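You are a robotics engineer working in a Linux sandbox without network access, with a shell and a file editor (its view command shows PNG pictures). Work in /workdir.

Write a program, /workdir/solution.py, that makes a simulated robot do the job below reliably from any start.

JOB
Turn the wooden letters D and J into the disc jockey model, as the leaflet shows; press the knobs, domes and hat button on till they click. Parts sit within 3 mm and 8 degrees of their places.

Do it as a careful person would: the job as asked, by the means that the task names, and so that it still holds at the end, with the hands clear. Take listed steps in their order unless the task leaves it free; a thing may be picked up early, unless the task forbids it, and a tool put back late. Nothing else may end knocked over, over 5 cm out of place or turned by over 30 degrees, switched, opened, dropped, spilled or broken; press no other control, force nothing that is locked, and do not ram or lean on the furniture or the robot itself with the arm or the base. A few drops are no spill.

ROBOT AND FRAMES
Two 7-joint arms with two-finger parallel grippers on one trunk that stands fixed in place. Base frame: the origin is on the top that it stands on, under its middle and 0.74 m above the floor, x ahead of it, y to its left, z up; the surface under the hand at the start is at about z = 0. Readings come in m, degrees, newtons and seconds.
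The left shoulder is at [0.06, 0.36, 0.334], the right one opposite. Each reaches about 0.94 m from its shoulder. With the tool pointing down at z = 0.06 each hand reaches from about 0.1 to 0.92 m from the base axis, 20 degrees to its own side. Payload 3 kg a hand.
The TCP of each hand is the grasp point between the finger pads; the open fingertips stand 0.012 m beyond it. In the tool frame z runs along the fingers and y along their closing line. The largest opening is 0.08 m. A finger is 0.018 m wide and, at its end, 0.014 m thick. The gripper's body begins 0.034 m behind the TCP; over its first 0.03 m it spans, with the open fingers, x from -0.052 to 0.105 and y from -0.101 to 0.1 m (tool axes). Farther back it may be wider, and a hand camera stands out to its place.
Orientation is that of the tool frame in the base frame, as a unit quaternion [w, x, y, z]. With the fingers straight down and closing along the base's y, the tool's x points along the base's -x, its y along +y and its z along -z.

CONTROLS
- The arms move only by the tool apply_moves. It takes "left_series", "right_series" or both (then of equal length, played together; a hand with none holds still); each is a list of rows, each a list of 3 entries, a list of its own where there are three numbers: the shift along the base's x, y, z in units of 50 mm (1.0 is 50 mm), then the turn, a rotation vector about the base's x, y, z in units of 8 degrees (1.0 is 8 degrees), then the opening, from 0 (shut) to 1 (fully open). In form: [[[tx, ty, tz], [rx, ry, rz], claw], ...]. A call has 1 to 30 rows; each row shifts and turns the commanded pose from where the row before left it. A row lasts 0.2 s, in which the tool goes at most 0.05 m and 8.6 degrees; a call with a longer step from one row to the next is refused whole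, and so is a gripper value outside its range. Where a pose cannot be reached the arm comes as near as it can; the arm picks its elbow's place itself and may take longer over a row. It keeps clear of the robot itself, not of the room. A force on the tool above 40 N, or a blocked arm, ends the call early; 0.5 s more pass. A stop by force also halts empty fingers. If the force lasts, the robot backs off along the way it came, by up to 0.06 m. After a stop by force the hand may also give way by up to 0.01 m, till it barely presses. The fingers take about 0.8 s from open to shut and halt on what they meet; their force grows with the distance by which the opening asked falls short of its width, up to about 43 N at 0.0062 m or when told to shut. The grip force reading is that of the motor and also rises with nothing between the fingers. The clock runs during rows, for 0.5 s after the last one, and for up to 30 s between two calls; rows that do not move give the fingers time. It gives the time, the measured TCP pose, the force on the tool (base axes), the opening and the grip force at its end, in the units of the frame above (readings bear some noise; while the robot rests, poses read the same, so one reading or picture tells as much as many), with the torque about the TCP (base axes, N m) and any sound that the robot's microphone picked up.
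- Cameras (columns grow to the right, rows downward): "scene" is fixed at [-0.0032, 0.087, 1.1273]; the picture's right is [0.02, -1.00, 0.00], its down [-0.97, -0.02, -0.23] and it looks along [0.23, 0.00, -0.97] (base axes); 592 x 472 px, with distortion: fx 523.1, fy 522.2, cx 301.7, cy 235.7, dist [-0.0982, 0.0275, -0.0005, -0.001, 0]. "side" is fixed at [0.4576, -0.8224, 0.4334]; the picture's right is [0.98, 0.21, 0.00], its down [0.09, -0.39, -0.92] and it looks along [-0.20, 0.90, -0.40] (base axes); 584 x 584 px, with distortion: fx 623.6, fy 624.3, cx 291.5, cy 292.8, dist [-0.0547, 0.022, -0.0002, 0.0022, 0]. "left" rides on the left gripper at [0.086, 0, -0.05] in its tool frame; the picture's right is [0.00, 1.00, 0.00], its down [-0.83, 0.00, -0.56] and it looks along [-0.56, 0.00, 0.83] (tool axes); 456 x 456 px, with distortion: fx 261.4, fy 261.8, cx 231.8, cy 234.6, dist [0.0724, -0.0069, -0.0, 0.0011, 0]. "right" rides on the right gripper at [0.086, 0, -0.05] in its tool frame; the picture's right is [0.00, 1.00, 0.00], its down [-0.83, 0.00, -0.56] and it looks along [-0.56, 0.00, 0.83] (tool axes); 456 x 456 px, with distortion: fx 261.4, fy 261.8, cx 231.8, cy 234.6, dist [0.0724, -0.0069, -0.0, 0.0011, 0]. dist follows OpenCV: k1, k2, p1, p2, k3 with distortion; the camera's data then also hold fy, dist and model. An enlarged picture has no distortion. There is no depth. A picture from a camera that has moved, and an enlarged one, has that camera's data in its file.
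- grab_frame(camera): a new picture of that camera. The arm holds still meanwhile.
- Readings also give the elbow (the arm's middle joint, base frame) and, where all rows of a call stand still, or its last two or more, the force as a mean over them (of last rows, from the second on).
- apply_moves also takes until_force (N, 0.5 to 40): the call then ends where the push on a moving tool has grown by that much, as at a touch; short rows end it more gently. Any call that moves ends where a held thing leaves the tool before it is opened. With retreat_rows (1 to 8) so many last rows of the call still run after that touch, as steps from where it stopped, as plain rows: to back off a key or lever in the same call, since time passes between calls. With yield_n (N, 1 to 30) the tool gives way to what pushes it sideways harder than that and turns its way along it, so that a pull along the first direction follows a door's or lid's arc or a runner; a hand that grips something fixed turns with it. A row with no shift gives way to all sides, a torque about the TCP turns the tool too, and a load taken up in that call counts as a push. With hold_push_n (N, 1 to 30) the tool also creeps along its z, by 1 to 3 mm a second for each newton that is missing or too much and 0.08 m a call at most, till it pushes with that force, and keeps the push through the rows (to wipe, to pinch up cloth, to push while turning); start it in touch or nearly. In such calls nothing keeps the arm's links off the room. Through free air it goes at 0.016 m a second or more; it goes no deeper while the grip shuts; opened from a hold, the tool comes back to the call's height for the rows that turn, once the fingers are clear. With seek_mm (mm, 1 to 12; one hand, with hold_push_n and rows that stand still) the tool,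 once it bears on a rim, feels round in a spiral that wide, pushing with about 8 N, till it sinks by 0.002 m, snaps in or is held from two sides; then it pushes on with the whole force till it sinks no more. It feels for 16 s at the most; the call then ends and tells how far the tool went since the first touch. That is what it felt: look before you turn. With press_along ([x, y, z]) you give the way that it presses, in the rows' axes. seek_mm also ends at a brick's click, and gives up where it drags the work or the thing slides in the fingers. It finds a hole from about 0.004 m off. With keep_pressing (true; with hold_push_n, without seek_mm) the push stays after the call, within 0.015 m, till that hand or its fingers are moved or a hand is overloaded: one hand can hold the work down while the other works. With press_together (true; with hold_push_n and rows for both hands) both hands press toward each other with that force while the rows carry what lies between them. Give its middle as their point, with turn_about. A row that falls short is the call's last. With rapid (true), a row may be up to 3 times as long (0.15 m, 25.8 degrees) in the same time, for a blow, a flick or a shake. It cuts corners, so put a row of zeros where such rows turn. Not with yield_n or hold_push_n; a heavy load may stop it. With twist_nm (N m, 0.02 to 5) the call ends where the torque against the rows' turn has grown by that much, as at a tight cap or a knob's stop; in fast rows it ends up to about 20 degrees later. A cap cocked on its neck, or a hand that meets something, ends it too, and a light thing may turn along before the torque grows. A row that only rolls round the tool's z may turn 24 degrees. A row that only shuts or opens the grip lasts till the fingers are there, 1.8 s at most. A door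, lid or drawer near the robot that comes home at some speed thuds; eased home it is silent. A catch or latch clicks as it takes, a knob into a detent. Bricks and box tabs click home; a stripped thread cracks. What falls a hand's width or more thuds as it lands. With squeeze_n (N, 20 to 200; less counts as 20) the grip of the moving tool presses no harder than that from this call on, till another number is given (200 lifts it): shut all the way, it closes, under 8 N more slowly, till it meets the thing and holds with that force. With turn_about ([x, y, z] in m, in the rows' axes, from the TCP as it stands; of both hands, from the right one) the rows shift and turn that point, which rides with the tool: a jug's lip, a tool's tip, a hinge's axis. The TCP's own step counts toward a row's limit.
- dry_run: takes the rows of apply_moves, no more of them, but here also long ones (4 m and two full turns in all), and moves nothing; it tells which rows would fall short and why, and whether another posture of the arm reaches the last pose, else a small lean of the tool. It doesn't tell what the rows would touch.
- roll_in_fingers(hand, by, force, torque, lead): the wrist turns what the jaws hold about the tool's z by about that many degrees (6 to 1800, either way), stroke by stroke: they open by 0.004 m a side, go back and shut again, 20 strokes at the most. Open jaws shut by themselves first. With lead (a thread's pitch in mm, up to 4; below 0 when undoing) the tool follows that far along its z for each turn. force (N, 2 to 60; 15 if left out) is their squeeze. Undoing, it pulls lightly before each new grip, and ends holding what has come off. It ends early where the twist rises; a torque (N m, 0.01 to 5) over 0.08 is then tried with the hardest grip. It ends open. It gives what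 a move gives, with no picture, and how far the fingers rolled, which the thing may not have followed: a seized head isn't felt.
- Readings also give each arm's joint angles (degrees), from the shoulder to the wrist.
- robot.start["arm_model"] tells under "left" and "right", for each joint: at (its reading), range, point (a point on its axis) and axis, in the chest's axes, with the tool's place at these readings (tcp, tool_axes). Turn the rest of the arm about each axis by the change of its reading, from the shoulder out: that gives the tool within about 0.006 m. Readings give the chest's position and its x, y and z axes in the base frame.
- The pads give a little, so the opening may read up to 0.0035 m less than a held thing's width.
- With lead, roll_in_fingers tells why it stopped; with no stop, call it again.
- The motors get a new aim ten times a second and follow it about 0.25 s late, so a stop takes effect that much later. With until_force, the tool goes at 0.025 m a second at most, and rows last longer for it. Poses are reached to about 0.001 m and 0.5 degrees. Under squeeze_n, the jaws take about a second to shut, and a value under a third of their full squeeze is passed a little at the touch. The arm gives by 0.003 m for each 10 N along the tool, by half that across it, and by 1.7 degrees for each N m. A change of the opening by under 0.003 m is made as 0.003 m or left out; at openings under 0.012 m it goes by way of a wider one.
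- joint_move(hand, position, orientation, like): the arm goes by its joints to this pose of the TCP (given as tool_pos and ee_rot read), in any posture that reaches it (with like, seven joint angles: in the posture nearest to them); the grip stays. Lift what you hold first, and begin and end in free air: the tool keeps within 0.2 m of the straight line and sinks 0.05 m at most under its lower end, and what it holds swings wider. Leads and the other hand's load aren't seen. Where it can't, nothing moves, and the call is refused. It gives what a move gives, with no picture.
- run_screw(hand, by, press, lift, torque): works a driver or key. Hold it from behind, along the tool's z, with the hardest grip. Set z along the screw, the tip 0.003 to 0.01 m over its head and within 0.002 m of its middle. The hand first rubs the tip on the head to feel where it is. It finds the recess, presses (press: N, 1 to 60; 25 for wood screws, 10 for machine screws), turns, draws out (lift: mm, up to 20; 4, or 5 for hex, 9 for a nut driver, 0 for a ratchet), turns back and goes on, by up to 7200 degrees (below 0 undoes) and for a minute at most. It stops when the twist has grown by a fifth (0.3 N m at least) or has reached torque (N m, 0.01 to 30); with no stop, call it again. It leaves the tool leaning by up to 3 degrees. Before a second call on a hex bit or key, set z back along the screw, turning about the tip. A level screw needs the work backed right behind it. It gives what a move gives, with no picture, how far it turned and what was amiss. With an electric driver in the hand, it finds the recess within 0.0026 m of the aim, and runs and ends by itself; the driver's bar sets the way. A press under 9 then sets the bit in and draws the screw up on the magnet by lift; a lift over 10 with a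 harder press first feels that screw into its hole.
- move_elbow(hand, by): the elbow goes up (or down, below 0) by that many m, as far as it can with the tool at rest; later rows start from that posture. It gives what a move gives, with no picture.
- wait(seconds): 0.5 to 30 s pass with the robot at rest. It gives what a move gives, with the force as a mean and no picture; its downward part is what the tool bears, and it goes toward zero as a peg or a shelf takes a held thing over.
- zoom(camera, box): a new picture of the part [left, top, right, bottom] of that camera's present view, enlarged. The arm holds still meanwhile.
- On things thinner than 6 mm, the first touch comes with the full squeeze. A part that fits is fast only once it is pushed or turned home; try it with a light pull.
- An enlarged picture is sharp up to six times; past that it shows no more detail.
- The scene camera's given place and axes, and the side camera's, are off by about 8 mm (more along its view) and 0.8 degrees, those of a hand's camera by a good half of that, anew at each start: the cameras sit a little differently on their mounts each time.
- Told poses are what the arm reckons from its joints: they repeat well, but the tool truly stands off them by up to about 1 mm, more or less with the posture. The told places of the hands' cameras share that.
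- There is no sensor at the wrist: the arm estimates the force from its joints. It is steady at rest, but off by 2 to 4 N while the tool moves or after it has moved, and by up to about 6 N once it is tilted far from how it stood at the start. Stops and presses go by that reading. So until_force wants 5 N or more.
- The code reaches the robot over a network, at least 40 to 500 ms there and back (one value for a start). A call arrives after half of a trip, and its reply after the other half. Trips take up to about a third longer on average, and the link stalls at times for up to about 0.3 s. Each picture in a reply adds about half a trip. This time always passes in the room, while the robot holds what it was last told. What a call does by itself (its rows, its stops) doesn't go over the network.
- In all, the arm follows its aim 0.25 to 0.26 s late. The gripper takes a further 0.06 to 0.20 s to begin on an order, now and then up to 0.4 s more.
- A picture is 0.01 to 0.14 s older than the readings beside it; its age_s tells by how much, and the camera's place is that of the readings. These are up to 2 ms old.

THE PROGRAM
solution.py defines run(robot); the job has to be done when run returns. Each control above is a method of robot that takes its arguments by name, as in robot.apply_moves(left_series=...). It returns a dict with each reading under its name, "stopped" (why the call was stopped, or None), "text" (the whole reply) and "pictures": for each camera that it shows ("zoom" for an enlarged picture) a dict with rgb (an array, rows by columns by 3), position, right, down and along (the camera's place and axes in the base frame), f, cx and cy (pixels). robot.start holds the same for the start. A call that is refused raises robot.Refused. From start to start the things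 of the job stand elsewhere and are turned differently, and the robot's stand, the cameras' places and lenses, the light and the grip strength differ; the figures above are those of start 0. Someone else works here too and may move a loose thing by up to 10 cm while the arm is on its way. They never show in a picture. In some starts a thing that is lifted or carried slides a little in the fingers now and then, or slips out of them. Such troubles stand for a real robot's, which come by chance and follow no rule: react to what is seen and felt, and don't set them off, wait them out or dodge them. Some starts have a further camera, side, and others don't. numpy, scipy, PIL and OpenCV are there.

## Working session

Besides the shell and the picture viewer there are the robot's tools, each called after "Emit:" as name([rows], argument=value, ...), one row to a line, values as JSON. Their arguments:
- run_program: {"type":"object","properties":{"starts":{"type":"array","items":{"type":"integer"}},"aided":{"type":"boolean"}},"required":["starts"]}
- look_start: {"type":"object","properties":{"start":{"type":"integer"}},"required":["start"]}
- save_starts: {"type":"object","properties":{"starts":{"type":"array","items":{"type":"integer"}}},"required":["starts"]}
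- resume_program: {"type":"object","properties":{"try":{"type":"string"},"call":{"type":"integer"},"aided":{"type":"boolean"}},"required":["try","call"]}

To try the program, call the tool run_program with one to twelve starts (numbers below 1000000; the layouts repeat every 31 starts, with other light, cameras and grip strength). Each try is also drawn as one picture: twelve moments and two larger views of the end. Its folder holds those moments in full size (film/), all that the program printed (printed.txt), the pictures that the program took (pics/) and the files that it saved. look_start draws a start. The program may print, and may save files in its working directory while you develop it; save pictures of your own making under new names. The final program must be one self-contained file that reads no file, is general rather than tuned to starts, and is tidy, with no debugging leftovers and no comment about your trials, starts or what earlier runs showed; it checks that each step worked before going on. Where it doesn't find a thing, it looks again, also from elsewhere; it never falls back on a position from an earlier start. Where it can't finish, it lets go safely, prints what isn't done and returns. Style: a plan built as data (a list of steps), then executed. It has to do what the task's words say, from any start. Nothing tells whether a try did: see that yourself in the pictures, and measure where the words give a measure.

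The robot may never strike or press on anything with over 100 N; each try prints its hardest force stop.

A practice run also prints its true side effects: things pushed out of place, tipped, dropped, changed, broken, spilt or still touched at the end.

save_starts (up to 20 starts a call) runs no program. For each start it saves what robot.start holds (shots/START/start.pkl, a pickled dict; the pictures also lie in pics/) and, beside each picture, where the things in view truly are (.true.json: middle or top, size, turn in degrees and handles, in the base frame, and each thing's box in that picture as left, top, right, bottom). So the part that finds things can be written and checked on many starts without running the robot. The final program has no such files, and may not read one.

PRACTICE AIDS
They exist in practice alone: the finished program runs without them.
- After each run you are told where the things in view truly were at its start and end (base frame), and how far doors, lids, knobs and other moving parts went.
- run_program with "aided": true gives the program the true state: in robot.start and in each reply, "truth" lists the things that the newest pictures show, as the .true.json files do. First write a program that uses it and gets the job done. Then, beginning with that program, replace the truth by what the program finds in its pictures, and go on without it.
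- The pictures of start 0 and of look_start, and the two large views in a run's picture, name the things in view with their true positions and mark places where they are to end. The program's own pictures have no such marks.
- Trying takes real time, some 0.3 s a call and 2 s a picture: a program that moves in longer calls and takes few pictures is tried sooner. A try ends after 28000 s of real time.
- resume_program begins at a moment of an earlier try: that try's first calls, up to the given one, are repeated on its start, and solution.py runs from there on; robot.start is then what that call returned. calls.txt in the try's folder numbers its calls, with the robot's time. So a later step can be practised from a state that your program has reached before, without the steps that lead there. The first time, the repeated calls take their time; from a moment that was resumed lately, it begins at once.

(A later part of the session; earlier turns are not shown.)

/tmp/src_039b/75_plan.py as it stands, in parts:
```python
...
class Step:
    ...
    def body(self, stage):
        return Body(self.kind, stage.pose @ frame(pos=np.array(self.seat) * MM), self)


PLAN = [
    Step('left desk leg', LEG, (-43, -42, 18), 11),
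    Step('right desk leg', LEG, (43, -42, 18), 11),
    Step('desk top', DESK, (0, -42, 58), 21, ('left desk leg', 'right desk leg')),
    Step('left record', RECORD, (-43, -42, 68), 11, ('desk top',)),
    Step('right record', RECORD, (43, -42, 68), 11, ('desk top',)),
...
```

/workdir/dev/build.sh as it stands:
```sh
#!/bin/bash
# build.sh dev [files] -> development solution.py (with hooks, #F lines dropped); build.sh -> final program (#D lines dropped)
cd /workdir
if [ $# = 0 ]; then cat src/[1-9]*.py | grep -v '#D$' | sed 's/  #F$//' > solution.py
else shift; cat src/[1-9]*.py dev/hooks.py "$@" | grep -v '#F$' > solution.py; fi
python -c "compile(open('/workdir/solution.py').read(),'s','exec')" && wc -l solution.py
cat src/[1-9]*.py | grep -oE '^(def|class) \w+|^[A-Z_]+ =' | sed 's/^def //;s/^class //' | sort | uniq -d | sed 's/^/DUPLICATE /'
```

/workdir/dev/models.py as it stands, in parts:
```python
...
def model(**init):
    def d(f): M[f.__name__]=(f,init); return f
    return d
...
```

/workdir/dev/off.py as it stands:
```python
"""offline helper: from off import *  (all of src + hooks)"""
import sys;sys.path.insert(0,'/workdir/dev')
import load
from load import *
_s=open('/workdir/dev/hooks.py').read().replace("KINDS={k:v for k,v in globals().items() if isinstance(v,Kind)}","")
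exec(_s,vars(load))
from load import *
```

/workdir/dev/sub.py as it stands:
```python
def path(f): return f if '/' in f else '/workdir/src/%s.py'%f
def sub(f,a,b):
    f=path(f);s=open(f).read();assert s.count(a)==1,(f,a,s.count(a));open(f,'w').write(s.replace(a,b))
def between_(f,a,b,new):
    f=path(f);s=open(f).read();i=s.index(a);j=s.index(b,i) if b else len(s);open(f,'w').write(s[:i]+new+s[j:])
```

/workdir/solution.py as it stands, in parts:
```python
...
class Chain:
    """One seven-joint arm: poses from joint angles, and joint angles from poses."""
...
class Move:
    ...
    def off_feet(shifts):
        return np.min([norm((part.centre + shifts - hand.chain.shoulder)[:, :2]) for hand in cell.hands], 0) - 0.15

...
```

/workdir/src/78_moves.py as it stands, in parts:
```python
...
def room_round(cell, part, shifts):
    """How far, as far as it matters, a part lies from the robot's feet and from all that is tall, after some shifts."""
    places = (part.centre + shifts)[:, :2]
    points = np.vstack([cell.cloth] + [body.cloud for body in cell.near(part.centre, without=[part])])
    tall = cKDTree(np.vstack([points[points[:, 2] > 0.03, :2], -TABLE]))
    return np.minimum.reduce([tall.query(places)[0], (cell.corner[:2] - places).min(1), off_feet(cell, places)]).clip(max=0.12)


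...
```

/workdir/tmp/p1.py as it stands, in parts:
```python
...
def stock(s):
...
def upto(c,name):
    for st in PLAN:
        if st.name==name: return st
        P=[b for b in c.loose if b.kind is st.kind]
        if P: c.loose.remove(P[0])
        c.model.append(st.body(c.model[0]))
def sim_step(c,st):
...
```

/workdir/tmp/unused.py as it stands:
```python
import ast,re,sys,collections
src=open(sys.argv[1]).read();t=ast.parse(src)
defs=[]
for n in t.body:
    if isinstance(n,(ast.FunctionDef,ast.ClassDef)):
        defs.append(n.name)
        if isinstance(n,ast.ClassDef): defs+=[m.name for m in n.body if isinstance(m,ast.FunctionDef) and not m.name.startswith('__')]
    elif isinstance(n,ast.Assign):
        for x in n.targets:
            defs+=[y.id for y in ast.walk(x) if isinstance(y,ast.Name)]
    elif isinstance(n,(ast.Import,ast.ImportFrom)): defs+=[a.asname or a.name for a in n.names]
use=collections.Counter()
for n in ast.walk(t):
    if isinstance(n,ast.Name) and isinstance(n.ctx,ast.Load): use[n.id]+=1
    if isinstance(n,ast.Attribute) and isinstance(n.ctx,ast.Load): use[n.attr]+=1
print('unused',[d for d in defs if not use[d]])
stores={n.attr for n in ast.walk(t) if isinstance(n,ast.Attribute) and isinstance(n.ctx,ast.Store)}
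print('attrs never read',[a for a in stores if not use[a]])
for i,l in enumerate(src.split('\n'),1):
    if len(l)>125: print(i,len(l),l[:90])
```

```bash
cd /workdir; (timeout 400 python tmp/p1.py 20 > /tmp/pa.txt 2>&1 &) ; timeout 400 python tmp/p1.py 28 > /tmp/pb.txt 2>&1; dev/build.sh; python tmp/unused.py solution.py; awk 'length>125{print FILENAME": "FNR": "length}' solution.py; grep -n "say(\|keep(\|checkpoint\|traceback\|#D\|#F\|open(\|truth" solution.py; python -m py_compile solution.py; wc solution.py; sleep 20; cat /tmp/pa.txt /tmp/pb.txt | cut -c1-260
```

```text
3239 solution.py
unused []
attrs never read []
2749 127     return np.minimum.reduce([tall.query(places)[0], (cell.corner[:2] - places).min(1), of
solution.py: 2749: 127
1978:        hopeful = self.in_the_open(poses, grasps.widths[rows] + SLACK)
1980:            hopeful = hopeful[self.in_the_open(shifted(poses[hopeful], slide), grasps.widths[rows[hopeful]] + SLACK)]
1998:    def in_the_open(self, poses, openings):
  3239  19990 163242 solution.py
layout 28 178s
  left desk leg | RESCUE | NUDGE RECORD(144,259,10.5)y60 l 3.2 w72 45 [-10. -37.   0.] | (198,547,31.2)y-2 l 1.2 w24 30/30 48s
  desk top | NUDGE (227,416,14.4)y-73 l 2.7 w72 47 [38.  0.  0.] | (262,416,14.4)y-73 r 3.5 w54 30/30 21s
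  reaching arm | (205,-286,12.4)y-90 l 4.3 w10 15/15 11s
  raised arm | (350,-19,8.3)y127^90 l 6.3 w13 4/4 | (374,-44,8.3)y-49^90 l 3.1 w10 45/45 38s
  right speaker | (389,539,35.0)y129 l 3.9 w44 30/30 5s
```

```bash
cd /workdir; cat > /tmp/ed.py <<'E'
from sub import *
sub('78_moves','''    return np.minimum.reduce([tall.query(places)[0], (cell.corner[:2] - places).min(1), off_feet(cell, places)]).clip(max=0.12)
''','''    off_walls = (cell.corner[:2] - places).min(1)
    return np.minimum.reduce([tall.query(places)[0], off_walls, off_feet(cell, places)]).clip(max=0.12)
''')
E
PYTHONPATH=dev python /tmp/ed.py; sleep 120; cat /tmp/pa.txt | cut -c1-400; pgrep -fa p1.py; sed -n 1,60p solution.py
```

```text
30132 timeout 400 python tmp/p1.py 20
"""Builds the wooden disc jockey model from its kit.

Each part is described as a few convex pieces of known size and colour. The hands' cameras find the parts by their paint
and locate them by their edges. PLAN lists the leaflet's steps; run() works through it, always on the first open step.
For each, a grasp is chosen that serves both where the part lies and where it goes, with stops on the table for turning
it over if need be. The part is steered onto its peg picture by picture, pushed home and looked at.

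Lengths are in metres and angles in radians, except in the descriptions of shapes, which are in millimetres.
"""
import itertools
from collections import Counter
from contextlib import contextmanager
from dataclasses import dataclass
from functools import cached_property, lru_cache

import cv2
import numpy as np
from scipy import ndimage
from scipy.spatial import ConvexHull, cKDTree
from scipy.spatial.transform import Rotation

cv2.setNumThreads(0)

MM = 0.001
DEG = np.pi / 180
UP = np.array([0.0, 0.0, 1.0])


# ----------------------------------------------------------------------------
# Frames
# ----------------------------------------------------------------------------

def frame(rot=None, pos=None):
    """A 4 x 4 pose (or a stack of them) from a rotation and a position."""
    rot = np.eye(3) if rot is None else np.asarray(rot, float)
    pos = np.zeros(3) if pos is None else np.asarray(pos, float)
    out = np.zeros(np.broadcast_shapes(rot.shape[:-2], pos.shape[:-1]) + (4, 4))
    out[..., :3, :3], out[..., :3, 3], out[..., 3, 3] = rot, pos, 1
    return out


def turn(axis, angle):
    """Rotation matrices about the x (0), y (1) or z (2) axis."""
    angle = np.asarray(angle, float)
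    i, j = (axis + 1) % 3, (axis + 2) % 3
    out = np.zeros(angle.shape + (3, 3))
    out[..., axis, axis] = 1
    out[..., i, i] = out[..., j, j] = np.cos(angle)
    out[..., j, i] = np.sin(angle)
    out[..., i, j] = -out[..., j, i]
    return out


def inverse(pose):
    rot = np.swapaxes(pose[..., :3, :3], -1, -2)
    return frame(rot, -(rot @ pose[..., :3, 3:])[..., 0])


def carry(pose, points):
    """Points taken through a pose, or through each of a stack of poses."""
```

```bash
cd /workdir; cat > tmp/p17.py <<'E'
import sys;sys.path.insert(0,'/workdir/tmp')
from p1 import *
c=stock(int(sys.argv[1]));lo,hi=map(int,sys.argv[2:4]);upto(c,PLAN[lo].name)
for st in PLAN[lo:hi]:
    txt,bad=sim_step(c,st);print(st.name,txt,flush=True);c.model.append(st.body(c.model[0]))
E
pkill -f p1.py; (timeout 330 python tmp/p17.py 20 0 11 > /tmp/pa.txt 2>&1 &) ; timeout 330 python tmp/p17.py 20 11 20 > /tmp/pb.txt 2>&1; cat /tmp/pa.txt /tmp/pb.txt | cut -c1-330
```

```text
left desk leg  | (557,478,29.8)y-114 l 0.8 w24 15/15 14s
right desk leg  | (257,300,36.4)y145 r 1.4 w24 15/15 3s
desk top  | SPEAKER(337,439,40.7)y-48 l 4.3 w44 30/30 | (256,402,13.9)y-90 l 3.5 w54 45/45 34s
left record  | (240,244,9.5)y-151 r 1.6 w42 0/0 5s
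right record  | (271,586,4.3)y93 l 2.1 w42 15/15 1s
mixer  | (146,185,10.1)y156 r 1.5 w48 0/0 3s
rear knob  | (390,169,7.3)y-155 l 0.7 w14 15/15 13s
raised arm  | NUDGE (621,-207,8.4)y114^90 r 4.2 w72 30 [-33. -19.   0.] | NUDGE (590,-224,8.4)y114^90 r 3.0 w72 15 [-27. -27.   0.] | (565,-249,8.4)y114^90 r 6.8 w13 11/11 | (500,-307,8.3)y11^90 r 3.0 w10 45/45 34s
J head  | (227,-112,35.7)y24 r 1.1 w20 15/15 1s
D hat  | (267,-196,30.2)y90 l 0.8 w20 0/0 2s
headphones  | (461,-79,28.5)y-80^46 l 2.1 w68 14/60 1s
hat button  | (257,-335,7.8)y-5^88 l 10.3 w15 45/45 | (320,-180,13.5)y-120^90 l 3.2 w15 0/90 29s
left speaker  | (337,439,40.7)y-48 l 2.2 w44 45/45 9s
right speaker  | (424,376,40.7)y179 r 2.3 w44 30/30 2s
left dome  | (357,345,18.6)y-63 r 1.5 w24 0/0 6s
right dome  | (171,443,18.1)y-30 l 3.7 w24 45/45 4s
```

```bash
cd /workdir; awk '/== front knob 0/{f=1} /== trousers 0/{exit} f{print}' runs/039_start268/log.txt | grep -v "watch\|verify\|load " | cut -c1-200; sleep 200; tail -4 /tmp/pa.txt | cut -c1-700
```

```text
[ 689|1306| 183|365] == front knob 0
[ 689|1350| 218|365] nudge KNOB(77,234,6.4)y-86 left cost 4.51 w 72 lean 45 [ 10. -37.   0.]
[ 724|1388| 218|369]    dry every row is in reach 1.0620892249644425 [-1.27 -0.15 -0.15 -2.98 -0.31  2.05 -0.1 ]
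[ 734|1401| 219|375]    nudged [ 10.3  -36.11   1.19] mm [ 0.2 -0.4 -0.1] deg [-1.9  4.1  6.1] ['head pan, tilt: [10.2, 63.0]']
[ 737|1405| 219|377] == front knob 1
[ 737|1405| 219|377] review [0.1   0.196 0.   ]
[ 756|1431| 224|387]    examine KNOB(86,205,7.3)y-121 views 3 share 0.95 colour 0.96 rival 0.97
[ 756|1435| 225|387]    refused joint_move it found no way there; nothing moved
[ 756|1436| 225|387]    refused joint_move it found no way there; nothing moved
[ 787|1476| 230|402]    examine KNOB(86,205,7.3)y-90 views 5 share 0.94 colour 0.95 rival 0.66
[ 787|1491| 234|402] take KNOB(86,205,7.3)y-90 right cost 1.52 w 14 lean 15 15 
[ 817|1521| 234|417]    miss [-0.41  0.36 -0.54] mm [-0.1  0.1  0.2] deg width 12.8 force 35 [-0.1 -0.1  0.6]
[ 831|1554| 235|429]    push 9 True [-0.28  0.22  0.77] mm [ 0.1  0.2 -0.3] deg [-0.3 -0.2  0.6] ['head pan, tilt: [10.2, 63.0]']
[ 832|1563| 235|430]    push 18 True [-0.    0.1  -0.23] mm [0.2 0.1 0.1] deg [0.  0.4 1.8] ['head pan, tilt: [10.2, 63.0]', 'heard: snap']
front knob  | NUDGE (77,234,6.4)y-86 l 4.5 w72 45 [ 10. -37.   0.] | (86,200,6.4)y-86 r 1.6 w14 0/0 36s
trousers  | (472,-232,27.9)y97 r 1.0 w38 15/15 3s
shirt  | (194,-184,29.9)y-163 l 1.1 w72 0/0 5s
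reaching arm  | (186,-249,12.4)y-54 l 3.0 w10 30/30 6s
```

```bash
cd /workdir; dev/build.sh; python tmp/unused.py solution.py; awk 'length>125{print FNR": "length}' solution.py; python -m py_compile solution.py; rm -rf /tmp/src_040; cp -r src /tmp/src_040; cp solution.py /tmp/final_040.py; pgrep -fa "tmp/p"
```

```text
3240 solution.py
unused []
attrs never read []
```

Emit:
run_program(starts=[314,325,331,333,334,335,339,340,329,330,338,322])

```text
start 314: the program ran to its end; ended at 1605 s after 956 calls; force stops 0; side effects: none; picture: runs/040_start314/film.png
truly, at the start (base frame, m): model stage middle [0.288, -0.069, 0.015], turned 89.0 degrees; toy speaker middle [0.46, 0.119, 0.041], turned -174.0 degrees; desk leg middle [0.252, 0.401, 0.031], turned -105.0 degrees; toy record middle [0.651, 0.315, 0.005], turned -7.0 degrees; toy speaker middle [0.348, 0.416, 0.035], turned -34.0 degrees; desk leg middle [0.372, 0.24, 0.037], turned -90.0 degrees; toy record middle [0.444, 0.006, 0.005], turned -60.0 degrees; desk top middle [0.305, 0.252, 0.015], turned -90.0 degrees; mixer block middle [0.432, 0.237, 0.017], turned -107.0 degrees; trouser block middle [0.27, -0.271, 0.034], turned 86.0 degrees; shirt block middle [0.24, -0.355, 0.03], turned -90.0 degrees; reaching arm middle [0.255, -0.457, 0.012], turned 167.0 degrees; raised arm middle [0.076, -0.152, 0.008], turned -174.0 degrees; j-shaped head middle [0.54, -0.377, 0.031], turned 167.0 degrees; d-shaped hat middle [0.4, -0.345, 0.031], turned -5.0 degrees; toy headphones middle [0.361, -0.299, 0.017], turned -51.0 degrees
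truly, at the end (base frame, m): model stage middle [0.288, -0.069, 0.015], turned 89.0 degrees; toy speaker middle [0.256, -0.165, 0.053], turned 89.0 degrees; desk leg middle [0.331, -0.027, 0.049], turned -65.0 degrees; toy record middle [0.331, -0.027, 0.073], turned 135.0 degrees; toy speaker middle [0.26, 0.027, 0.053], turned 87.0 degrees; desk leg middle [0.329, -0.113, 0.049], turned -48.0 degrees; toy record middle [0.329, -0.113, 0.073], turned 62.0 degrees; desk top middle [0.33, -0.07, 0.067], turned -91.0 degrees; mixer block middle [0.331, -0.07, 0.079], turned -91.0 degrees; trouser block middle [0.264, -0.069, 0.046], turned 88.0 degrees; shirt block middle [0.264, -0.069, 0.088], turned -91.0 degrees; reaching arm middle [0.286, -0.104, 0.093], turned 89.0 degrees; raised arm middle [0.264, -0.029, 0.11], turned 89.0 degrees; j-shaped head middle [0.264, -0.069, 0.134], turned 90.0 degrees; d-shaped hat middle [0.264, -0.069, 0.182], turned -90.0 degrees; toy headphones middle [0.264, -0.069, 0.164], turned -90.0 degrees
left record: the part is not where it was
reaching arm: the right arm finds no way there
reaching arm: the right arm finds no way there
hat button: the part lies otherwise than planned for
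The disc jockey model is complete.

start 325: the program ran to its end; ended at 1689 s after 818 calls; force stops 0; side effects: none; picture: runs/040_start325/film.png
truly, at the start (base frame, m): model stage middle [0.353, 0.233, 0.015], turned -93.0 degrees; toy speaker middle [0.505, 0.66, 0.035], turned 23.0 degrees; desk leg middle [0.223, 0.349, 0.031], turned 90.0 degrees; toy record middle [0.386, 0.728, 0.005], turned 124.0 degrees; toy speaker middle [0.363, 0.416, 0.041], turned -57.0 degrees; desk leg middle [0.284, 0.453, 0.037], turned -23.0 degrees; toy record middle [0.461, 0.581, 0.011], turned 156.0 degrees; desk top middle [0.305, 0.552, 0.015], turned -90.0 degrees; mixer block middle [0.291, 0.659, 0.011], turned -66.0 degrees; trouser block middle [0.186, 0.103, 0.028], turned -118.0 degrees; shirt block middle [0.23, -0.042, 0.03], turned -10.0 degrees; reaching arm middle [0.24, -0.128, 0.012], turned -49.0 degrees; raised arm middle [0.241, 0.141, 0.008], turned 102.0 degrees; j-shaped head middle [0.432, 0.032, 0.037], turned -90.0 degrees; d-shaped hat middle [0.359, 0.003, 0.031], turned -10.0 degrees; toy headphones middle [0.437, -0.124, 0.04], turned -136.0 degrees
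truly, at the end (base frame, m): model stage middle [0.353, 0.233, 0.015], turned -93.0 degrees; toy speaker middle [0.388, 0.327, 0.053], turned -93.0 degrees; desk leg middle [0.313, 0.278, 0.049], turned -7.0 degrees; toy record middle [0.313, 0.278, 0.073], turned 15.0 degrees; toy speaker middle [0.377, 0.135, 0.053], turned -93.0 degrees; desk leg middle [0.308, 0.192, 0.049], turned -99.0 degrees; toy record middle [0.308, 0.192, 0.073], turned 56.0 degrees; desk top middle [0.311, 0.235, 0.067], turned 87.0 degrees; mixer block middle [0.311, 0.234, 0.079], turned 87.0 degrees; trouser block middle [0.377, 0.231, 0.046], turned -93.0 degrees; shirt block middle [0.377, 0.232, 0.088], turned 87.0 degrees; reaching arm middle [0.356, 0.267, 0.093], turned -93.0 degrees; raised arm middle [0.375, 0.192, 0.11], turned -93.0 degrees; j-shaped head middle [0.377, 0.232, 0.134], turned -93.0 degrees; d-shaped hat middle [0.377, 0.231, 0.182], turned 87.0 degrees; toy headphones middle [0.378, 0.232, 0.164], turned -93.0 degrees
raised arm: a part has slipped out of the right hand
The disc jockey model is complete.

start 331: the program ran to its end; ended at 1879 s after 1005 calls; force stops 0; side effects: none; picture: runs/040_start331/film.png
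truly, at the start (base frame, m): model stage middle [0.34, 0.08, 0.015], turned -90.0 degrees; toy speaker middle [0.421, 0.474, 0.041], turned 104.0 degrees; desk leg middle [0.237, 0.528, 0.031], turned -15.0 degrees; toy record middle [0.483, 0.482, 0.009], turned -3.0 degrees; toy speaker middle [0.466, -0.009, 0.035], turned -80.0 degrees; desk leg middle [0.372, 0.39, 0.037], turned -90.0 degrees; toy record middle [0.376, 0.27, 0.011], turned -27.0 degrees; desk top middle [0.305, 0.402, 0.015], turned -90.0 degrees; mixer block middle [0.31, 0.28, 0.017], turned -90.0 degrees; trouser block middle [0.37, -0.057, 0.025], turned -179.0 degrees; shirt block middle [0.239, -0.175, 0.03], turned -178.0 degrees; reaching arm middle [0.255, -0.285, 0.012], turned -90.0 degrees; raised arm middle [0.477, -0.321, 0.008], turned -18.0 degrees; j-shaped head middle [0.545, -0.251, 0.031], turned 40.0 degrees; d-shaped hat middle [0.349, -0.201, 0.031], turned 146.0 degrees; toy headphones middle [0.422, -0.318, 0.021], turned 58.0 degrees
truly, at the end (base frame, m): model stage middle [0.34, 0.08, 0.015], turned -90.0 degrees; toy speaker middle [0.37, 0.176, 0.053], turned -91.0 degrees; desk leg middle [0.298, 0.037, 0.049], turned -99.0 degrees; toy record middle [0.298, 0.037, 0.073], turned -72.0 degrees; toy speaker middle [0.37, -0.016, 0.053], turned -91.0 degrees; desk leg middle [0.299, 0.124, 0.049], turned 121.0 degrees; toy record middle [0.299, 0.123, 0.073], turned 36.0 degrees; desk top middle [0.299, 0.08, 0.067], turned -90.0 degrees; mixer block middle [0.299, 0.08, 0.079], turned -90.0 degrees; trouser block middle [0.364, 0.081, 0.046], turned -90.0 degrees; shirt block middle [0.364, 0.081, 0.088], turned -92.0 degrees; reaching arm middle [0.343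, 0.116, 0.093], turned -92.0 degrees; raised arm middle [0.363, 0.041, 0.11], turned -92.0 degrees; j-shaped head middle [0.364, 0.081, 0.134], turned -91.0 degrees; d-shaped hat middle [0.364, 0.081, 0.182], turned -91.0 degrees; toy headphones middle [0.365, 0.081, 0.164], turned 89.0 degrees
finding the things: the stage was not found
desk top: a part has slipped out of the right hand
desk top: the right arm was stopped on its way: stopped (right hand): the held thing left the tool; the commanded pose is now the measured one
desk top: the right hand met something
headphones: the part lies otherwise than planned for
headphones: the part is not where it was
The disc jockey model is complete.

start 333: the program ran to its end; ended at 1666 s after 986 calls; force stops 0; side effects: none; picture: runs/040_start333/film.png
truly, at the start (base frame, m): model stage middle [0.29, 0.08, 0.015], turned -90.0 degrees; toy speaker middle [0.199, 0.557, 0.035], turned -165.0 degrees; desk leg middle [0.378, 0.319, 0.037], turned 143.0 degrees; toy record middle [0.509, 0.35, 0.005], turned -9.0 degrees; toy speaker middle [0.445, 0.471, 0.038], turned -86.0 degrees; desk leg middle [0.356, 0.421, 0.037], turned -163.0 degrees; toy record middle [0.414, 0.177, 0.005], turned -89.0 degrees; desk top middle [0.254, 0.399, 0.015], turned -89.0 degrees; mixer block middle [0.322, 0.527, 0.011], turned -174.0 degrees; trouser block middle [0.214, -0.086, 0.034], turned -150.0 degrees; shirt block middle [0.19, -0.205, 0.03], turned -90.0 degrees; reaching arm middle [0.206, -0.285, 0.012], turned -90.0 degrees; raised arm middle [0.265, -0.121, 0.028], turned -90.0 degrees; j-shaped head middle [0.534, -0.226, 0.031], turned -97.0 degrees; d-shaped hat middle [0.257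, -0.221, 0.031], turned 161.0 degrees; toy headphones middle [0.407, -0.17, 0.016], turned -174.0 degrees
truly, at the end (base frame, m): model stage middle [0.29, 0.081, 0.015], turned -90.0 degrees; toy speaker middle [0.32, -0.016, 0.053], turned -90.0 degrees; desk leg middle [0.248, 0.123, 0.049], turned 91.0 degrees; toy record middle [0.248, 0.037, 0.073], turned 108.0 degrees; toy speaker middle [0.32, 0.177, 0.053], turned -90.0 degrees; desk leg middle [0.248, 0.037, 0.049], turned 75.0 degrees; toy record middle [0.248, 0.123, 0.073], turned -73.0 degrees; desk top middle [0.248, 0.08, 0.067], turned 90.0 degrees; mixer block middle [0.248, 0.08, 0.079], turned 90.0 degrees; trouser block middle [0.314, 0.08, 0.046], turned 90.0 degrees; shirt block middle [0.314, 0.08, 0.088], turned 90.0 degrees; reaching arm middle [0.291, 0.114, 0.093], turned -90.0 degrees; raised arm middle [0.314, 0.04, 0.11], turned -90.0 degrees; j-shaped head middle [0.314, 0.08, 0.134], turned -90.0 degrees; d-shaped hat middle [0.314, 0.08, 0.182], turned -90.0 degrees; toy headphones middle [0.314, 0.08, 0.164], turned -90.0 degrees
front knob: a part has slipped out of the left hand
D hat: a part has slipped out of the left hand
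right speaker: the part is not where it was
The disc jockey model is complete.

start 334: the program ran to its end; ended at 1492 s after 906 calls; force stops 0; side effects: none; picture: runs/040_start334/film.png
truly, at the start (base frame, m): model stage middle [0.34, -0.07, 0.015], turned -90.0 degrees; toy speaker middle [0.451, 0.153, 0.041], turned 117.0 degrees; desk leg middle [0.57, 0.213, 0.031], turned 129.0 degrees; toy record middle [0.235, 0.303, 0.011], turned -90.0 degrees; toy speaker middle [0.399, 0.396, 0.035], turned -3.0 degrees; desk leg middle [0.403, 0.224, 0.037], turned 154.0 degrees; toy record middle [0.186, 0.388, 0.005], turned -104.0 degrees; desk top middle [0.305, 0.252, 0.015], turned -90.0 degrees; mixer block middle [0.468, 0.014, 0.011], turned 138.0 degrees; trouser block middle [0.191, 0.023, 0.028], turned 115.0 degrees; shirt block middle [0.251, -0.324, 0.03], turned 48.0 degrees; reaching arm middle [0.24, -0.425, 0.012], turned -14.0 degrees; raised arm middle [0.319, -0.481, 0.02], turned -91.0 degrees; j-shaped head middle [0.222, -0.058, 0.031], turned 64.0 degrees; d-shaped hat middle [0.356, -0.329, 0.031], turned 80.0 degrees; toy headphones middle [0.389, -0.412, 0.038], turned 6.0 degrees
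truly, at the end (base frame, m): model stage middle [0.34, -0.07, 0.015], turned -90.0 degrees; toy speaker middle [0.37, 0.026, 0.053], turned -90.0 degrees; desk leg middle [0.298, -0.027, 0.049], turned 140.0 degrees; toy record middle [0.298, -0.027, 0.073], turned -140.0 degrees; toy speaker middle [0.37, -0.166, 0.053], turned -90.0 degrees; desk leg middle [0.298, -0.113, 0.049], turned 94.0 degrees; toy record middle [0.298, -0.113, 0.073], turned -123.0 degrees; desk top middle [0.299, -0.07, 0.067], turned -90.0 degrees; mixer block middle [0.299, -0.071, 0.079], turned 90.0 degrees; trouser block middle [0.364, -0.07, 0.046], turned 90.0 degrees; shirt block middle [0.364, -0.07, 0.088], turned 89.0 degrees; reaching arm middle [0.343, -0.035, 0.093], turned -91.0 degrees; raised arm middle [0.364, -0.11, 0.11], turned -91.0 degrees; j-shaped head middle [0.365, -0.07, 0.134], turned -91.0 degrees; d-shaped hat middle [0.365, -0.07, 0.182], turned 90.0 degrees; toy headphones middle [0.365, -0.07, 0.164], turned -90.0 degrees
right record: the left arm finds no way there
right record: the left arm finds no way there
reaching arm: the left arm finds no way there
The disc jockey model is complete.

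start 335: the program ran to its end; ended at 1566 s after 855 calls; force stops 0; side effects: none; picture: runs/040_start335/film.png
truly, at the start (base frame, m): model stage middle [0.379, 0.137, 0.015], turned -98.0 degrees; toy speaker middle [0.28, 0.502, 0.041], turned 29.0 degrees; desk leg middle [0.318, 0.614, 0.031], turned -23.0 degrees; toy record middle [0.123, 0.549, 0.005], turned -103.0 degrees; toy speaker middle [0.364, 0.506, 0.041], turned -61.0 degrees; desk leg middle [0.372, 0.44, 0.037], turned -90.0 degrees; toy record middle [0.235, 0.427, 0.011], turned -90.0 degrees; desk top middle [0.307, 0.379, 0.015], turned 81.0 degrees; mixer block middle [0.563, 0.448, 0.011], turned 17.0 degrees; trouser block middle [0.235, 0.092, 0.028], turned 28.0 degrees; shirt block middle [0.254, -0.109, 0.03], turned 176.0 degrees; reaching arm middle [0.256, -0.235, 0.012], turned -90.0 degrees; raised arm middle [0.342, -0.235, 0.025], turned -162.0 degrees; j-shaped head middle [0.426, -0.241, 0.037], turned -28.0 degrees; d-shaped hat middle [0.36, -0.166, 0.031], turned 50.0 degrees; toy headphones middle [0.531, -0.176, 0.011], turned -89.0 degrees
truly, at the end (base frame, m): model stage middle [0.379, 0.137, 0.015], turned -98.0 degrees; toy speaker middle [0.395, 0.038, 0.053], turned -98.0 degrees; desk leg middle [0.343, 0.186, 0.049], turned -119.0 degrees; toy record middle [0.343, 0.186, 0.073], turned 143.0 degrees; toy speaker middle [0.422, 0.228, 0.053], turned -98.0 degrees; desk leg middle [0.331, 0.101, 0.049], turned -148.0 degrees; toy record middle [0.332, 0.101, 0.073], turned -5.0 degrees; desk top middle [0.338, 0.144, 0.067], turned 82.0 degrees; mixer block middle [0.337, 0.143, 0.079], turned 82.0 degrees; trouser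 block middle [0.402, 0.134, 0.046], turned 82.0 degrees; shirt block middle [0.403, 0.134, 0.088], turned 82.0 degrees; reaching arm middle [0.385, 0.171, 0.093], turned -98.0 degrees; raised arm middle [0.397, 0.095, 0.11], turned -98.0 degrees; j-shaped head middle [0.402, 0.134, 0.134], turned -98.0 degrees; d-shaped hat middle [0.402, 0.134, 0.182], turned -98.0 degrees; toy headphones middle [0.402, 0.134, 0.164], turned 82.0 degrees
right dome: the part is not where it was
The disc jockey model is complete.

start 339: the program ran to its end; ended at 1261 s after 791 calls; force stops 0; side effects: none; picture: runs/040_start339/film.png
truly, at the start (base frame, m): model stage middle [0.336, 0.061, 0.015], turned -91.0 degrees; toy speaker middle [0.422, 0.562, 0.035], turned 69.0 degrees; desk leg middle [0.448, 0.421, 0.037], turned 98.0 degrees; toy record middle [0.21, 0.178, 0.005], turned 21.0 degrees; toy speaker middle [0.591, 0.344, 0.035], turned 24.0 degrees; desk leg middle [0.304, 0.292, 0.037], turned -70.0 degrees; toy record middle [0.466, 0.305, 0.011], turned -122.0 degrees; desk top middle [0.305, 0.402, 0.015], turned -90.0 degrees; mixer block middle [0.214, 0.533, 0.011], turned -160.0 degrees; trouser block middle [0.471, -0.038, 0.028], turned 147.0 degrees; shirt block middle [0.249, -0.214, 0.03], turned -89.0 degrees; reaching arm middle [0.265, -0.293, 0.012], turned -89.0 degrees; raised arm middle [0.285, -0.112, 0.025], turned 24.0 degrees; j-shaped head middle [0.608, -0.18, 0.031], turned -137.0 degrees; d-shaped hat middle [0.34, -0.233, 0.031], turned 170.0 degrees; toy headphones middle [0.468, -0.176, 0.017], turned 150.0 degrees
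truly, at the end (base frame, m): model stage middle [0.336, 0.062, 0.015], turned -91.0 degrees; toy speaker middle [0.368, 0.157, 0.053], turned -91.0 degrees; desk leg middle [0.295, 0.105, 0.049], turned 30.0 degrees; toy record middle [0.481, 0.172, 0.005], turned -93.0 degrees; toy speaker middle [0.365, -0.035, 0.053], turned -91.0 degrees; desk leg middle [0.294, 0.019, 0.049], turned -78.0 degrees; toy record middle [0.293, 0.019, 0.073], turned 114.0 degrees; desk top middle [0.294, 0.062, 0.067], turned 89.0 degrees; mixer block middle [0.294, 0.062, 0.079], turned 88.0 degrees; trouser block middle [0.36, 0.062, 0.046], turned -91.0 degrees; shirt block middle [0.361, 0.062, 0.088], turned -91.0 degrees; reaching arm middle [0.339, 0.096, 0.093], turned -91.0 degrees; raised arm middle [0.36, 0.022, 0.11], turned -91.0 degrees; j-shaped head middle [0.361, 0.062, 0.134], turned -91.0 degrees; d-shaped hat middle [0.361, 0.062, 0.182], turned -91.0 degrees; toy headphones middle [0.361, 0.062, 0.164], turned 89.0 degrees
front knob: the part is not where it was
The disc jockey model is complete.

start 340: the program ran to its end; ended at 1508 s after 815 calls; force stops 0; side effects: none; picture: runs/040_start340/film.png
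truly, at the start (base frame, m): model stage middle [0.338, 0.247, 0.015], turned -89.0 degrees; toy speaker middle [0.467, 0.567, 0.041], turned 72.0 degrees; desk leg middle [0.069, 0.583, 0.031], turned 74.0 degrees; toy record middle [0.144, 0.691, 0.005], turned 94.0 degrees; toy speaker middle [0.38, 0.689, 0.035], turned -78.0 degrees; desk leg middle [0.372, 0.54, 0.037], turned -90.0 degrees; toy record middle [0.469, 0.397, 0.011], turned 119.0 degrees; desk top middle [0.305, 0.552, 0.015], turned -90.0 degrees; mixer block middle [0.27, 0.437, 0.017], turned 14.0 degrees; trouser block middle [0.497, 0.031, 0.02], turned -90.0 degrees; shirt block middle [0.264, -0.041, 0.03], turned 128.0 degrees; reaching arm middle [0.097, -0.124, 0.006], turned -158.0 degrees; raised arm middle [0.295, 0.079, 0.019], turned -20.0 degrees; j-shaped head middle [0.426, -0.157, 0.037], turned 86.0 degrees; d-shaped hat middle [0.391, -0.07, 0.031], turned -127.0 degrees; toy headphones middle [0.462, -0.034, 0.016], turned -134.0 degrees
truly, at the end (base frame, m): model stage middle [0.338, 0.247, 0.015], turned -89.0 degrees; toy speaker middle [0.369, 0.152, 0.053], turned -90.0 degrees; desk leg middle [0.295, 0.289, 0.049], turned -70.0 degrees; toy record middle [0.297, 0.203, 0.073], turned 4.0 degrees; toy speaker middle [0.366, 0.343, 0.053], turned -89.0 degrees; desk leg middle [0.297, 0.203, 0.049], turned -160.0 degrees; toy record middle [0.295, 0.29, 0.073], turned 115.0 degrees; desk top middle [0.296, 0.246, 0.067], turned 91.0 degrees; mixer block middle [0.295, 0.246, 0.079], turned -89.0 degrees; trouser block middle [0.362, 0.247, 0.046], turned 91.0 degrees; shirt block middle [0.362, 0.248, 0.088], turned 91.0 degrees; reaching arm middle [0.339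, 0.281, 0.093], turned -89.0 degrees; raised arm middle [0.363, 0.208, 0.11], turned -89.0 degrees; j-shaped head middle [0.362, 0.247, 0.134], turned -89.0 degrees; d-shaped hat middle [0.362, 0.248, 0.182], turned -89.0 degrees; toy headphones middle [0.362, 0.247, 0.164], turned -89.0 degrees
left record: the part is not where it was
D hat: a part has slipped out of the right hand
The disc jockey model is complete.

start 329: the program ran to its end; ended at 1529 s after 809 calls; force stops 0; side effects: none; picture: runs/040_start329/film.png
truly, at the start (base frame, m): model stage middle [0.335, -0.196, 0.015], turned 20.0 degrees; toy speaker middle [0.423, 0.217, 0.041], turned 60.0 degrees; desk leg middle [0.415, -0.05, 0.031], turned 177.0 degrees; toy record middle [0.531, 0.25, 0.005], turned -144.0 degrees; toy speaker middle [0.44, 0.025, 0.041], turned -90.0 degrees; desk leg middle [0.365, 0.148, 0.037], turned -85.0 degrees; toy record middle [0.522, 0.142, 0.005], turned 39.0 degrees; desk top middle [0.305, 0.152, 0.015], turned -90.0 degrees; mixer block middle [0.237, 0.284, 0.011], turned 158.0 degrees; trouser block middle [0.556, -0.503, 0.028], turned 134.0 degrees; shirt block middle [0.24, -0.455, 0.03], turned -90.0 degrees; reaching arm middle [0.256, -0.535, 0.012], turned -90.0 degrees; raised arm middle [0.47, -0.339, 0.025], turned 83.0 degrees; j-shaped head middle [0.47, -0.417, 0.037], turned -152.0 degrees; d-shaped hat middle [0.366, -0.42, 0.031], turned 20.0 degrees; toy headphones middle [0.362, -0.598, 0.025], turned 154.0 degrees
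truly, at the end (base frame, m): model stage middle [0.334, -0.195, 0.015], turned 20.0 degrees; toy speaker middle [0.415, -0.134, 0.053], turned 20.0 degrees; desk leg middle [0.389, -0.22, 0.049], turned 125.0 degrees; toy record middle [0.389, -0.219, 0.073], turned -172.0 degrees; toy speaker middle [0.234, -0.199, 0.053], turned 20.0 degrees; desk leg middle [0.308, -0.249, 0.049], turned -78.0 degrees; toy record middle [0.308, -0.248, 0.073], turned 21.0 degrees; desk top middle [0.349, -0.234, 0.067], turned 20.0 degrees; mixer block middle [0.349, -0.234, 0.079], turned -160.0 degrees; trouser block middle [0.326, -0.172, 0.046], turned -160.0 degrees; shirt block middle [0.326, -0.172, 0.088], turned 20.0 degrees; reaching arm middle [0.302, -0.205, 0.093], turned 20.0 degrees; raised arm middle [0.364, -0.159, 0.11], turned 20.0 degrees; j-shaped head middle [0.326, -0.172, 0.134], turned 20.0 degrees; d-shaped hat middle [0.326, -0.173, 0.182], turned -160.0 degrees; toy headphones middle [0.326, -0.172, 0.164], turned -160.0 degrees
The disc jockey model is complete.

start 330: the program ran to its end; ended at 1950 s after 1008 calls; force stops 0; side effects: none; picture: runs/040_start330/film.png
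truly, at the start (base frame, m): model stage middle [0.284, 0.071, 0.015], turned -90.0 degrees; toy speaker middle [0.337, 0.439, 0.041], turned -48.0 degrees; desk leg middle [0.556, 0.478, 0.031], turned 137.0 degrees; toy record middle [0.271, 0.585, 0.005], turned -11.0 degrees; toy speaker middle [0.424, 0.376, 0.041], turned 179.0 degrees; desk leg middle [0.257, 0.3, 0.037], turned 58.0 degrees; toy record middle [0.24, 0.244, 0.011], turned -19.0 degrees; desk top middle [0.255, 0.402, 0.015], turned -90.0 degrees; mixer block middle [0.146, 0.185, 0.011], turned -24.0 degrees; trouser block middle [0.472, -0.232, 0.028], turned 97.0 degrees; shirt block middle [0.194, -0.184, 0.03], turned -163.0 degrees; reaching arm middle [0.186, -0.248, 0.012], turned -54.0 degrees; raised arm middle [0.621, -0.205, 0.008], turned 114.0 degrees; j-shaped head middle [0.227, -0.112, 0.037], turned 24.0 degrees; d-shaped hat middle [0.268, -0.195, 0.031], turned -90.0 degrees; toy headphones middle [0.461, -0.079, 0.029], turned 100.0 degrees
truly, at the end (base frame, m): model stage middle [0.284, 0.071, 0.015], turned -90.0 degrees; toy speaker middle [0.314, 0.167, 0.053], turned -90.0 degrees; desk leg middle [0.242, 0.114, 0.049], turned -41.0 degrees; toy record middle [0.242, 0.028, 0.073], turned -122.0 degrees; toy speaker middle [0.314, -0.025, 0.053], turned -90.0 degrees; desk leg middle [0.242, 0.028, 0.049], turned 33.0 degrees; toy record middle [0.242, 0.114, 0.073], turned -121.0 degrees; desk top middle [0.242, 0.071, 0.067], turned 90.0 degrees; mixer block middle [0.242, 0.071, 0.079], turned 90.0 degrees; trouser block middle [0.309, 0.071, 0.046], turned 90.0 degrees; shirt block middle [0.309, 0.072, 0.088], turned 90.0 degrees; reaching arm middle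 [0.286, 0.106, 0.093], turned -90.0 degrees; raised arm middle [0.309, 0.032, 0.11], turned -90.0 degrees; j-shaped head middle [0.309, 0.072, 0.134], turned -90.0 degrees; d-shaped hat middle [0.309, 0.072, 0.182], turned -90.0 degrees; toy headphones middle [0.309, 0.072, 0.164], turned -90.0 degrees
front knob: the part lies otherwise than planned for
hat button: it is not clear how the part sits in the fingers
The disc jockey model is complete.

start 338: the program ran to its end; ended at 1567 s after 897 calls; force stops 0; side effects: none; picture: runs/040_start338/film.png
truly, at the start (base frame, m): model stage middle [0.282, 0.101, 0.015], turned -177.0 degrees; toy speaker middle [0.389, 0.539, 0.035], turned 129.0 degrees; desk leg middle [0.199, 0.547, 0.031], turned 114.0 degrees; toy record middle [0.144, 0.26, 0.011], turned 11.0 degrees; toy speaker middle [0.395, 0.289, 0.041], turned 53.0 degrees; desk leg middle [0.323, 0.303, 0.037], turned -158.0 degrees; toy record middle [0.129, 0.552, 0.005], turned -112.0 degrees; desk top middle [0.228, 0.416, 0.015], turned 107.0 degrees; mixer block middle [0.478, 0.395, 0.011], turned -28.0 degrees; trouser block middle [0.281, -0.128, 0.034], turned 121.0 degrees; shirt block middle [0.19, -0.205, 0.03], turned -90.0 degrees; reaching arm middle [0.205, -0.285, 0.012], turned -90.0 degrees; raised arm middle [0.35, -0.019, 0.008], turned 127.0 degrees; j-shaped head middle [0.201, -0.047, 0.031], turned 31.0 degrees; d-shaped hat middle [0.257, -0.24, 0.031], turned -179.0 degrees; toy headphones middle [0.426, -0.197, 0.039], turned 18.0 degrees
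truly, at the end (base frame, m): model stage middle [0.28, 0.101, 0.015], turned -176.0 degrees; toy speaker middle [0.187, 0.065, 0.053], turned -176.0 degrees; desk leg middle [0.321, 0.146, 0.049], turned 16.0 degrees; toy record middle [0.235, 0.14, 0.073], turned 38.0 degrees; toy speaker middle [0.378, 0.078, 0.053], turned -176.0 degrees; desk leg middle [0.235, 0.14, 0.049], turned 157.0 degrees; toy record middle [0.321, 0.146, 0.073], turned 143.0 degrees; desk top middle [0.278, 0.143, 0.067], turned 4.0 degrees; mixer block middle [0.278, 0.143, 0.079], turned 4.0 degrees; trouser block middle [0.282, 0.077, 0.046], turned 5.0 degrees; shirt block middle [0.282, 0.077, 0.088], turned -175.0 degrees; reaching arm middle [0.314, 0.102, 0.093], turned -175.0 degrees; raised arm middle [0.243, 0.074, 0.11], turned -175.0 degrees; j-shaped head middle [0.283, 0.077, 0.134], turned -176.0 degrees; d-shaped hat middle [0.283, 0.077, 0.182], turned -176.0 degrees; toy headphones middle [0.283, 0.078, 0.164], turned -176.0 degrees
left record: the part is not where it was
The disc jockey model is complete.

start 322: the program ran to its end; ended at 1855 s after 984 calls; force stops 0; side effects: none; picture: runs/040_start322/film.png
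truly, at the start (base frame, m): model stage middle [0.289, 0.072, 0.015], turned -88.0 degrees; toy speaker middle [0.518, 0.432, 0.035], turned 66.0 degrees; desk leg middle [0.407, 0.36, 0.037], turned 106.0 degrees; toy record middle [0.173, 0.433, 0.011], turned 170.0 degrees; toy speaker middle [0.15, 0.178, 0.035], turned -94.0 degrees; desk leg middle [0.322, 0.39, 0.037], turned -90.0 degrees; toy record middle [0.477, 0.514, 0.005], turned -119.0 degrees; desk top middle [0.255, 0.402, 0.015], turned -90.0 degrees; mixer block middle [0.126, 0.541, 0.011], turned 5.0 degrees; trouser block middle [0.092, -0.075, 0.028], turned -34.0 degrees; shirt block middle [0.2, -0.273, 0.03], turned -1.0 degrees; reaching arm middle [0.215, -0.33, 0.01], turned 71.0 degrees; raised arm middle [0.52, -0.205, 0.008], turned -172.0 degrees; j-shaped head middle [0.289, -0.286, 0.037], turned 168.0 degrees; d-shaped hat middle [0.249, -0.164, 0.031], turned -49.0 degrees; toy headphones middle [0.391, -0.279, 0.037], turned 142.0 degrees
truly, at the end (base frame, m): model stage middle [0.289, 0.071, 0.015], turned -88.0 degrees; toy speaker middle [0.315, 0.169, 0.053], turned -88.0 degrees; desk leg middle [0.245, 0.113, 0.049], turned 59.0 degrees; toy record middle [0.245, 0.113, 0.073], turned 67.0 degrees; toy speaker middle [0.322, -0.023, 0.053], turned -88.0 degrees; desk leg middle [0.248, 0.027, 0.049], turned -100.0 degrees; toy record middle [0.587, 0.239, 0.008], turned -91.0 degrees; desk top middle [0.247, 0.07, 0.067], turned 92.0 degrees; mixer block middle [0.247, 0.07, 0.079], turned -88.0 degrees; trouser block middle [0.313, 0.072, 0.046], turned -88.0 degrees; shirt block middle [0.313, 0.073, 0.088], turned 92.0 degrees; reaching arm middle [0.289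, 0.106, 0.093], turned -88.0 degrees; raised arm middle [0.315, 0.033, 0.11], turned -88.0 degrees; j-shaped head middle [0.313, 0.073, 0.134], turned -88.0 degrees; d-shaped hat middle [0.313, 0.073, 0.182], turned -88.0 degrees; toy headphones middle [0.313, 0.072, 0.164], turned -87.0 degrees
left record: a part has slipped out of the left hand
right record: there is no way to take the part
right record: there is no way to take the part
right record: there is no way to take the part
right record: there is no way to take the part
right record: there is no way to take the part
right record: there is no way to take the part
trousers: a part has slipped out of the left hand
reaching arm: the left hand met something
raised arm: a part has slipped out of the left hand
right record: there is no way to take the part
right record: there is no way to take the part
Not done: right record
```

```bash
cd /workdir
ls runs/040_start339 runs/040_start339/film; ls runs/040_start339/pics | wc -l; ls runs/040_start339/pics | head -8; cat runs/040_start339/printed.txt; head -5 runs/040_start339/calls.txt
```

```text
runs/040_start339:
calls.txt
film
film.png
pics
printed.txt
solution.py

runs/040_start339/film:
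00_0s.png
01_38s.png
02_71s.png
03_116s.png
04_216s.png
05_316s.png
06_403s.png
07_559s.png
08_771s.png
09_998s.png
10_1107s.png
11_1261s.png
516
000_left.json
000_left.png
000_right.json
000_right.png
000_scene.json
000_scene.png
000_side.json
000_side.png
front knob: the part is not where it was
The disc jockey model is complete.
1 0.1 s zoom
2 0.4 s zoom
3 0.7 s zoom
4 0.9 s zoom
5 3.4 s apply_moves
```

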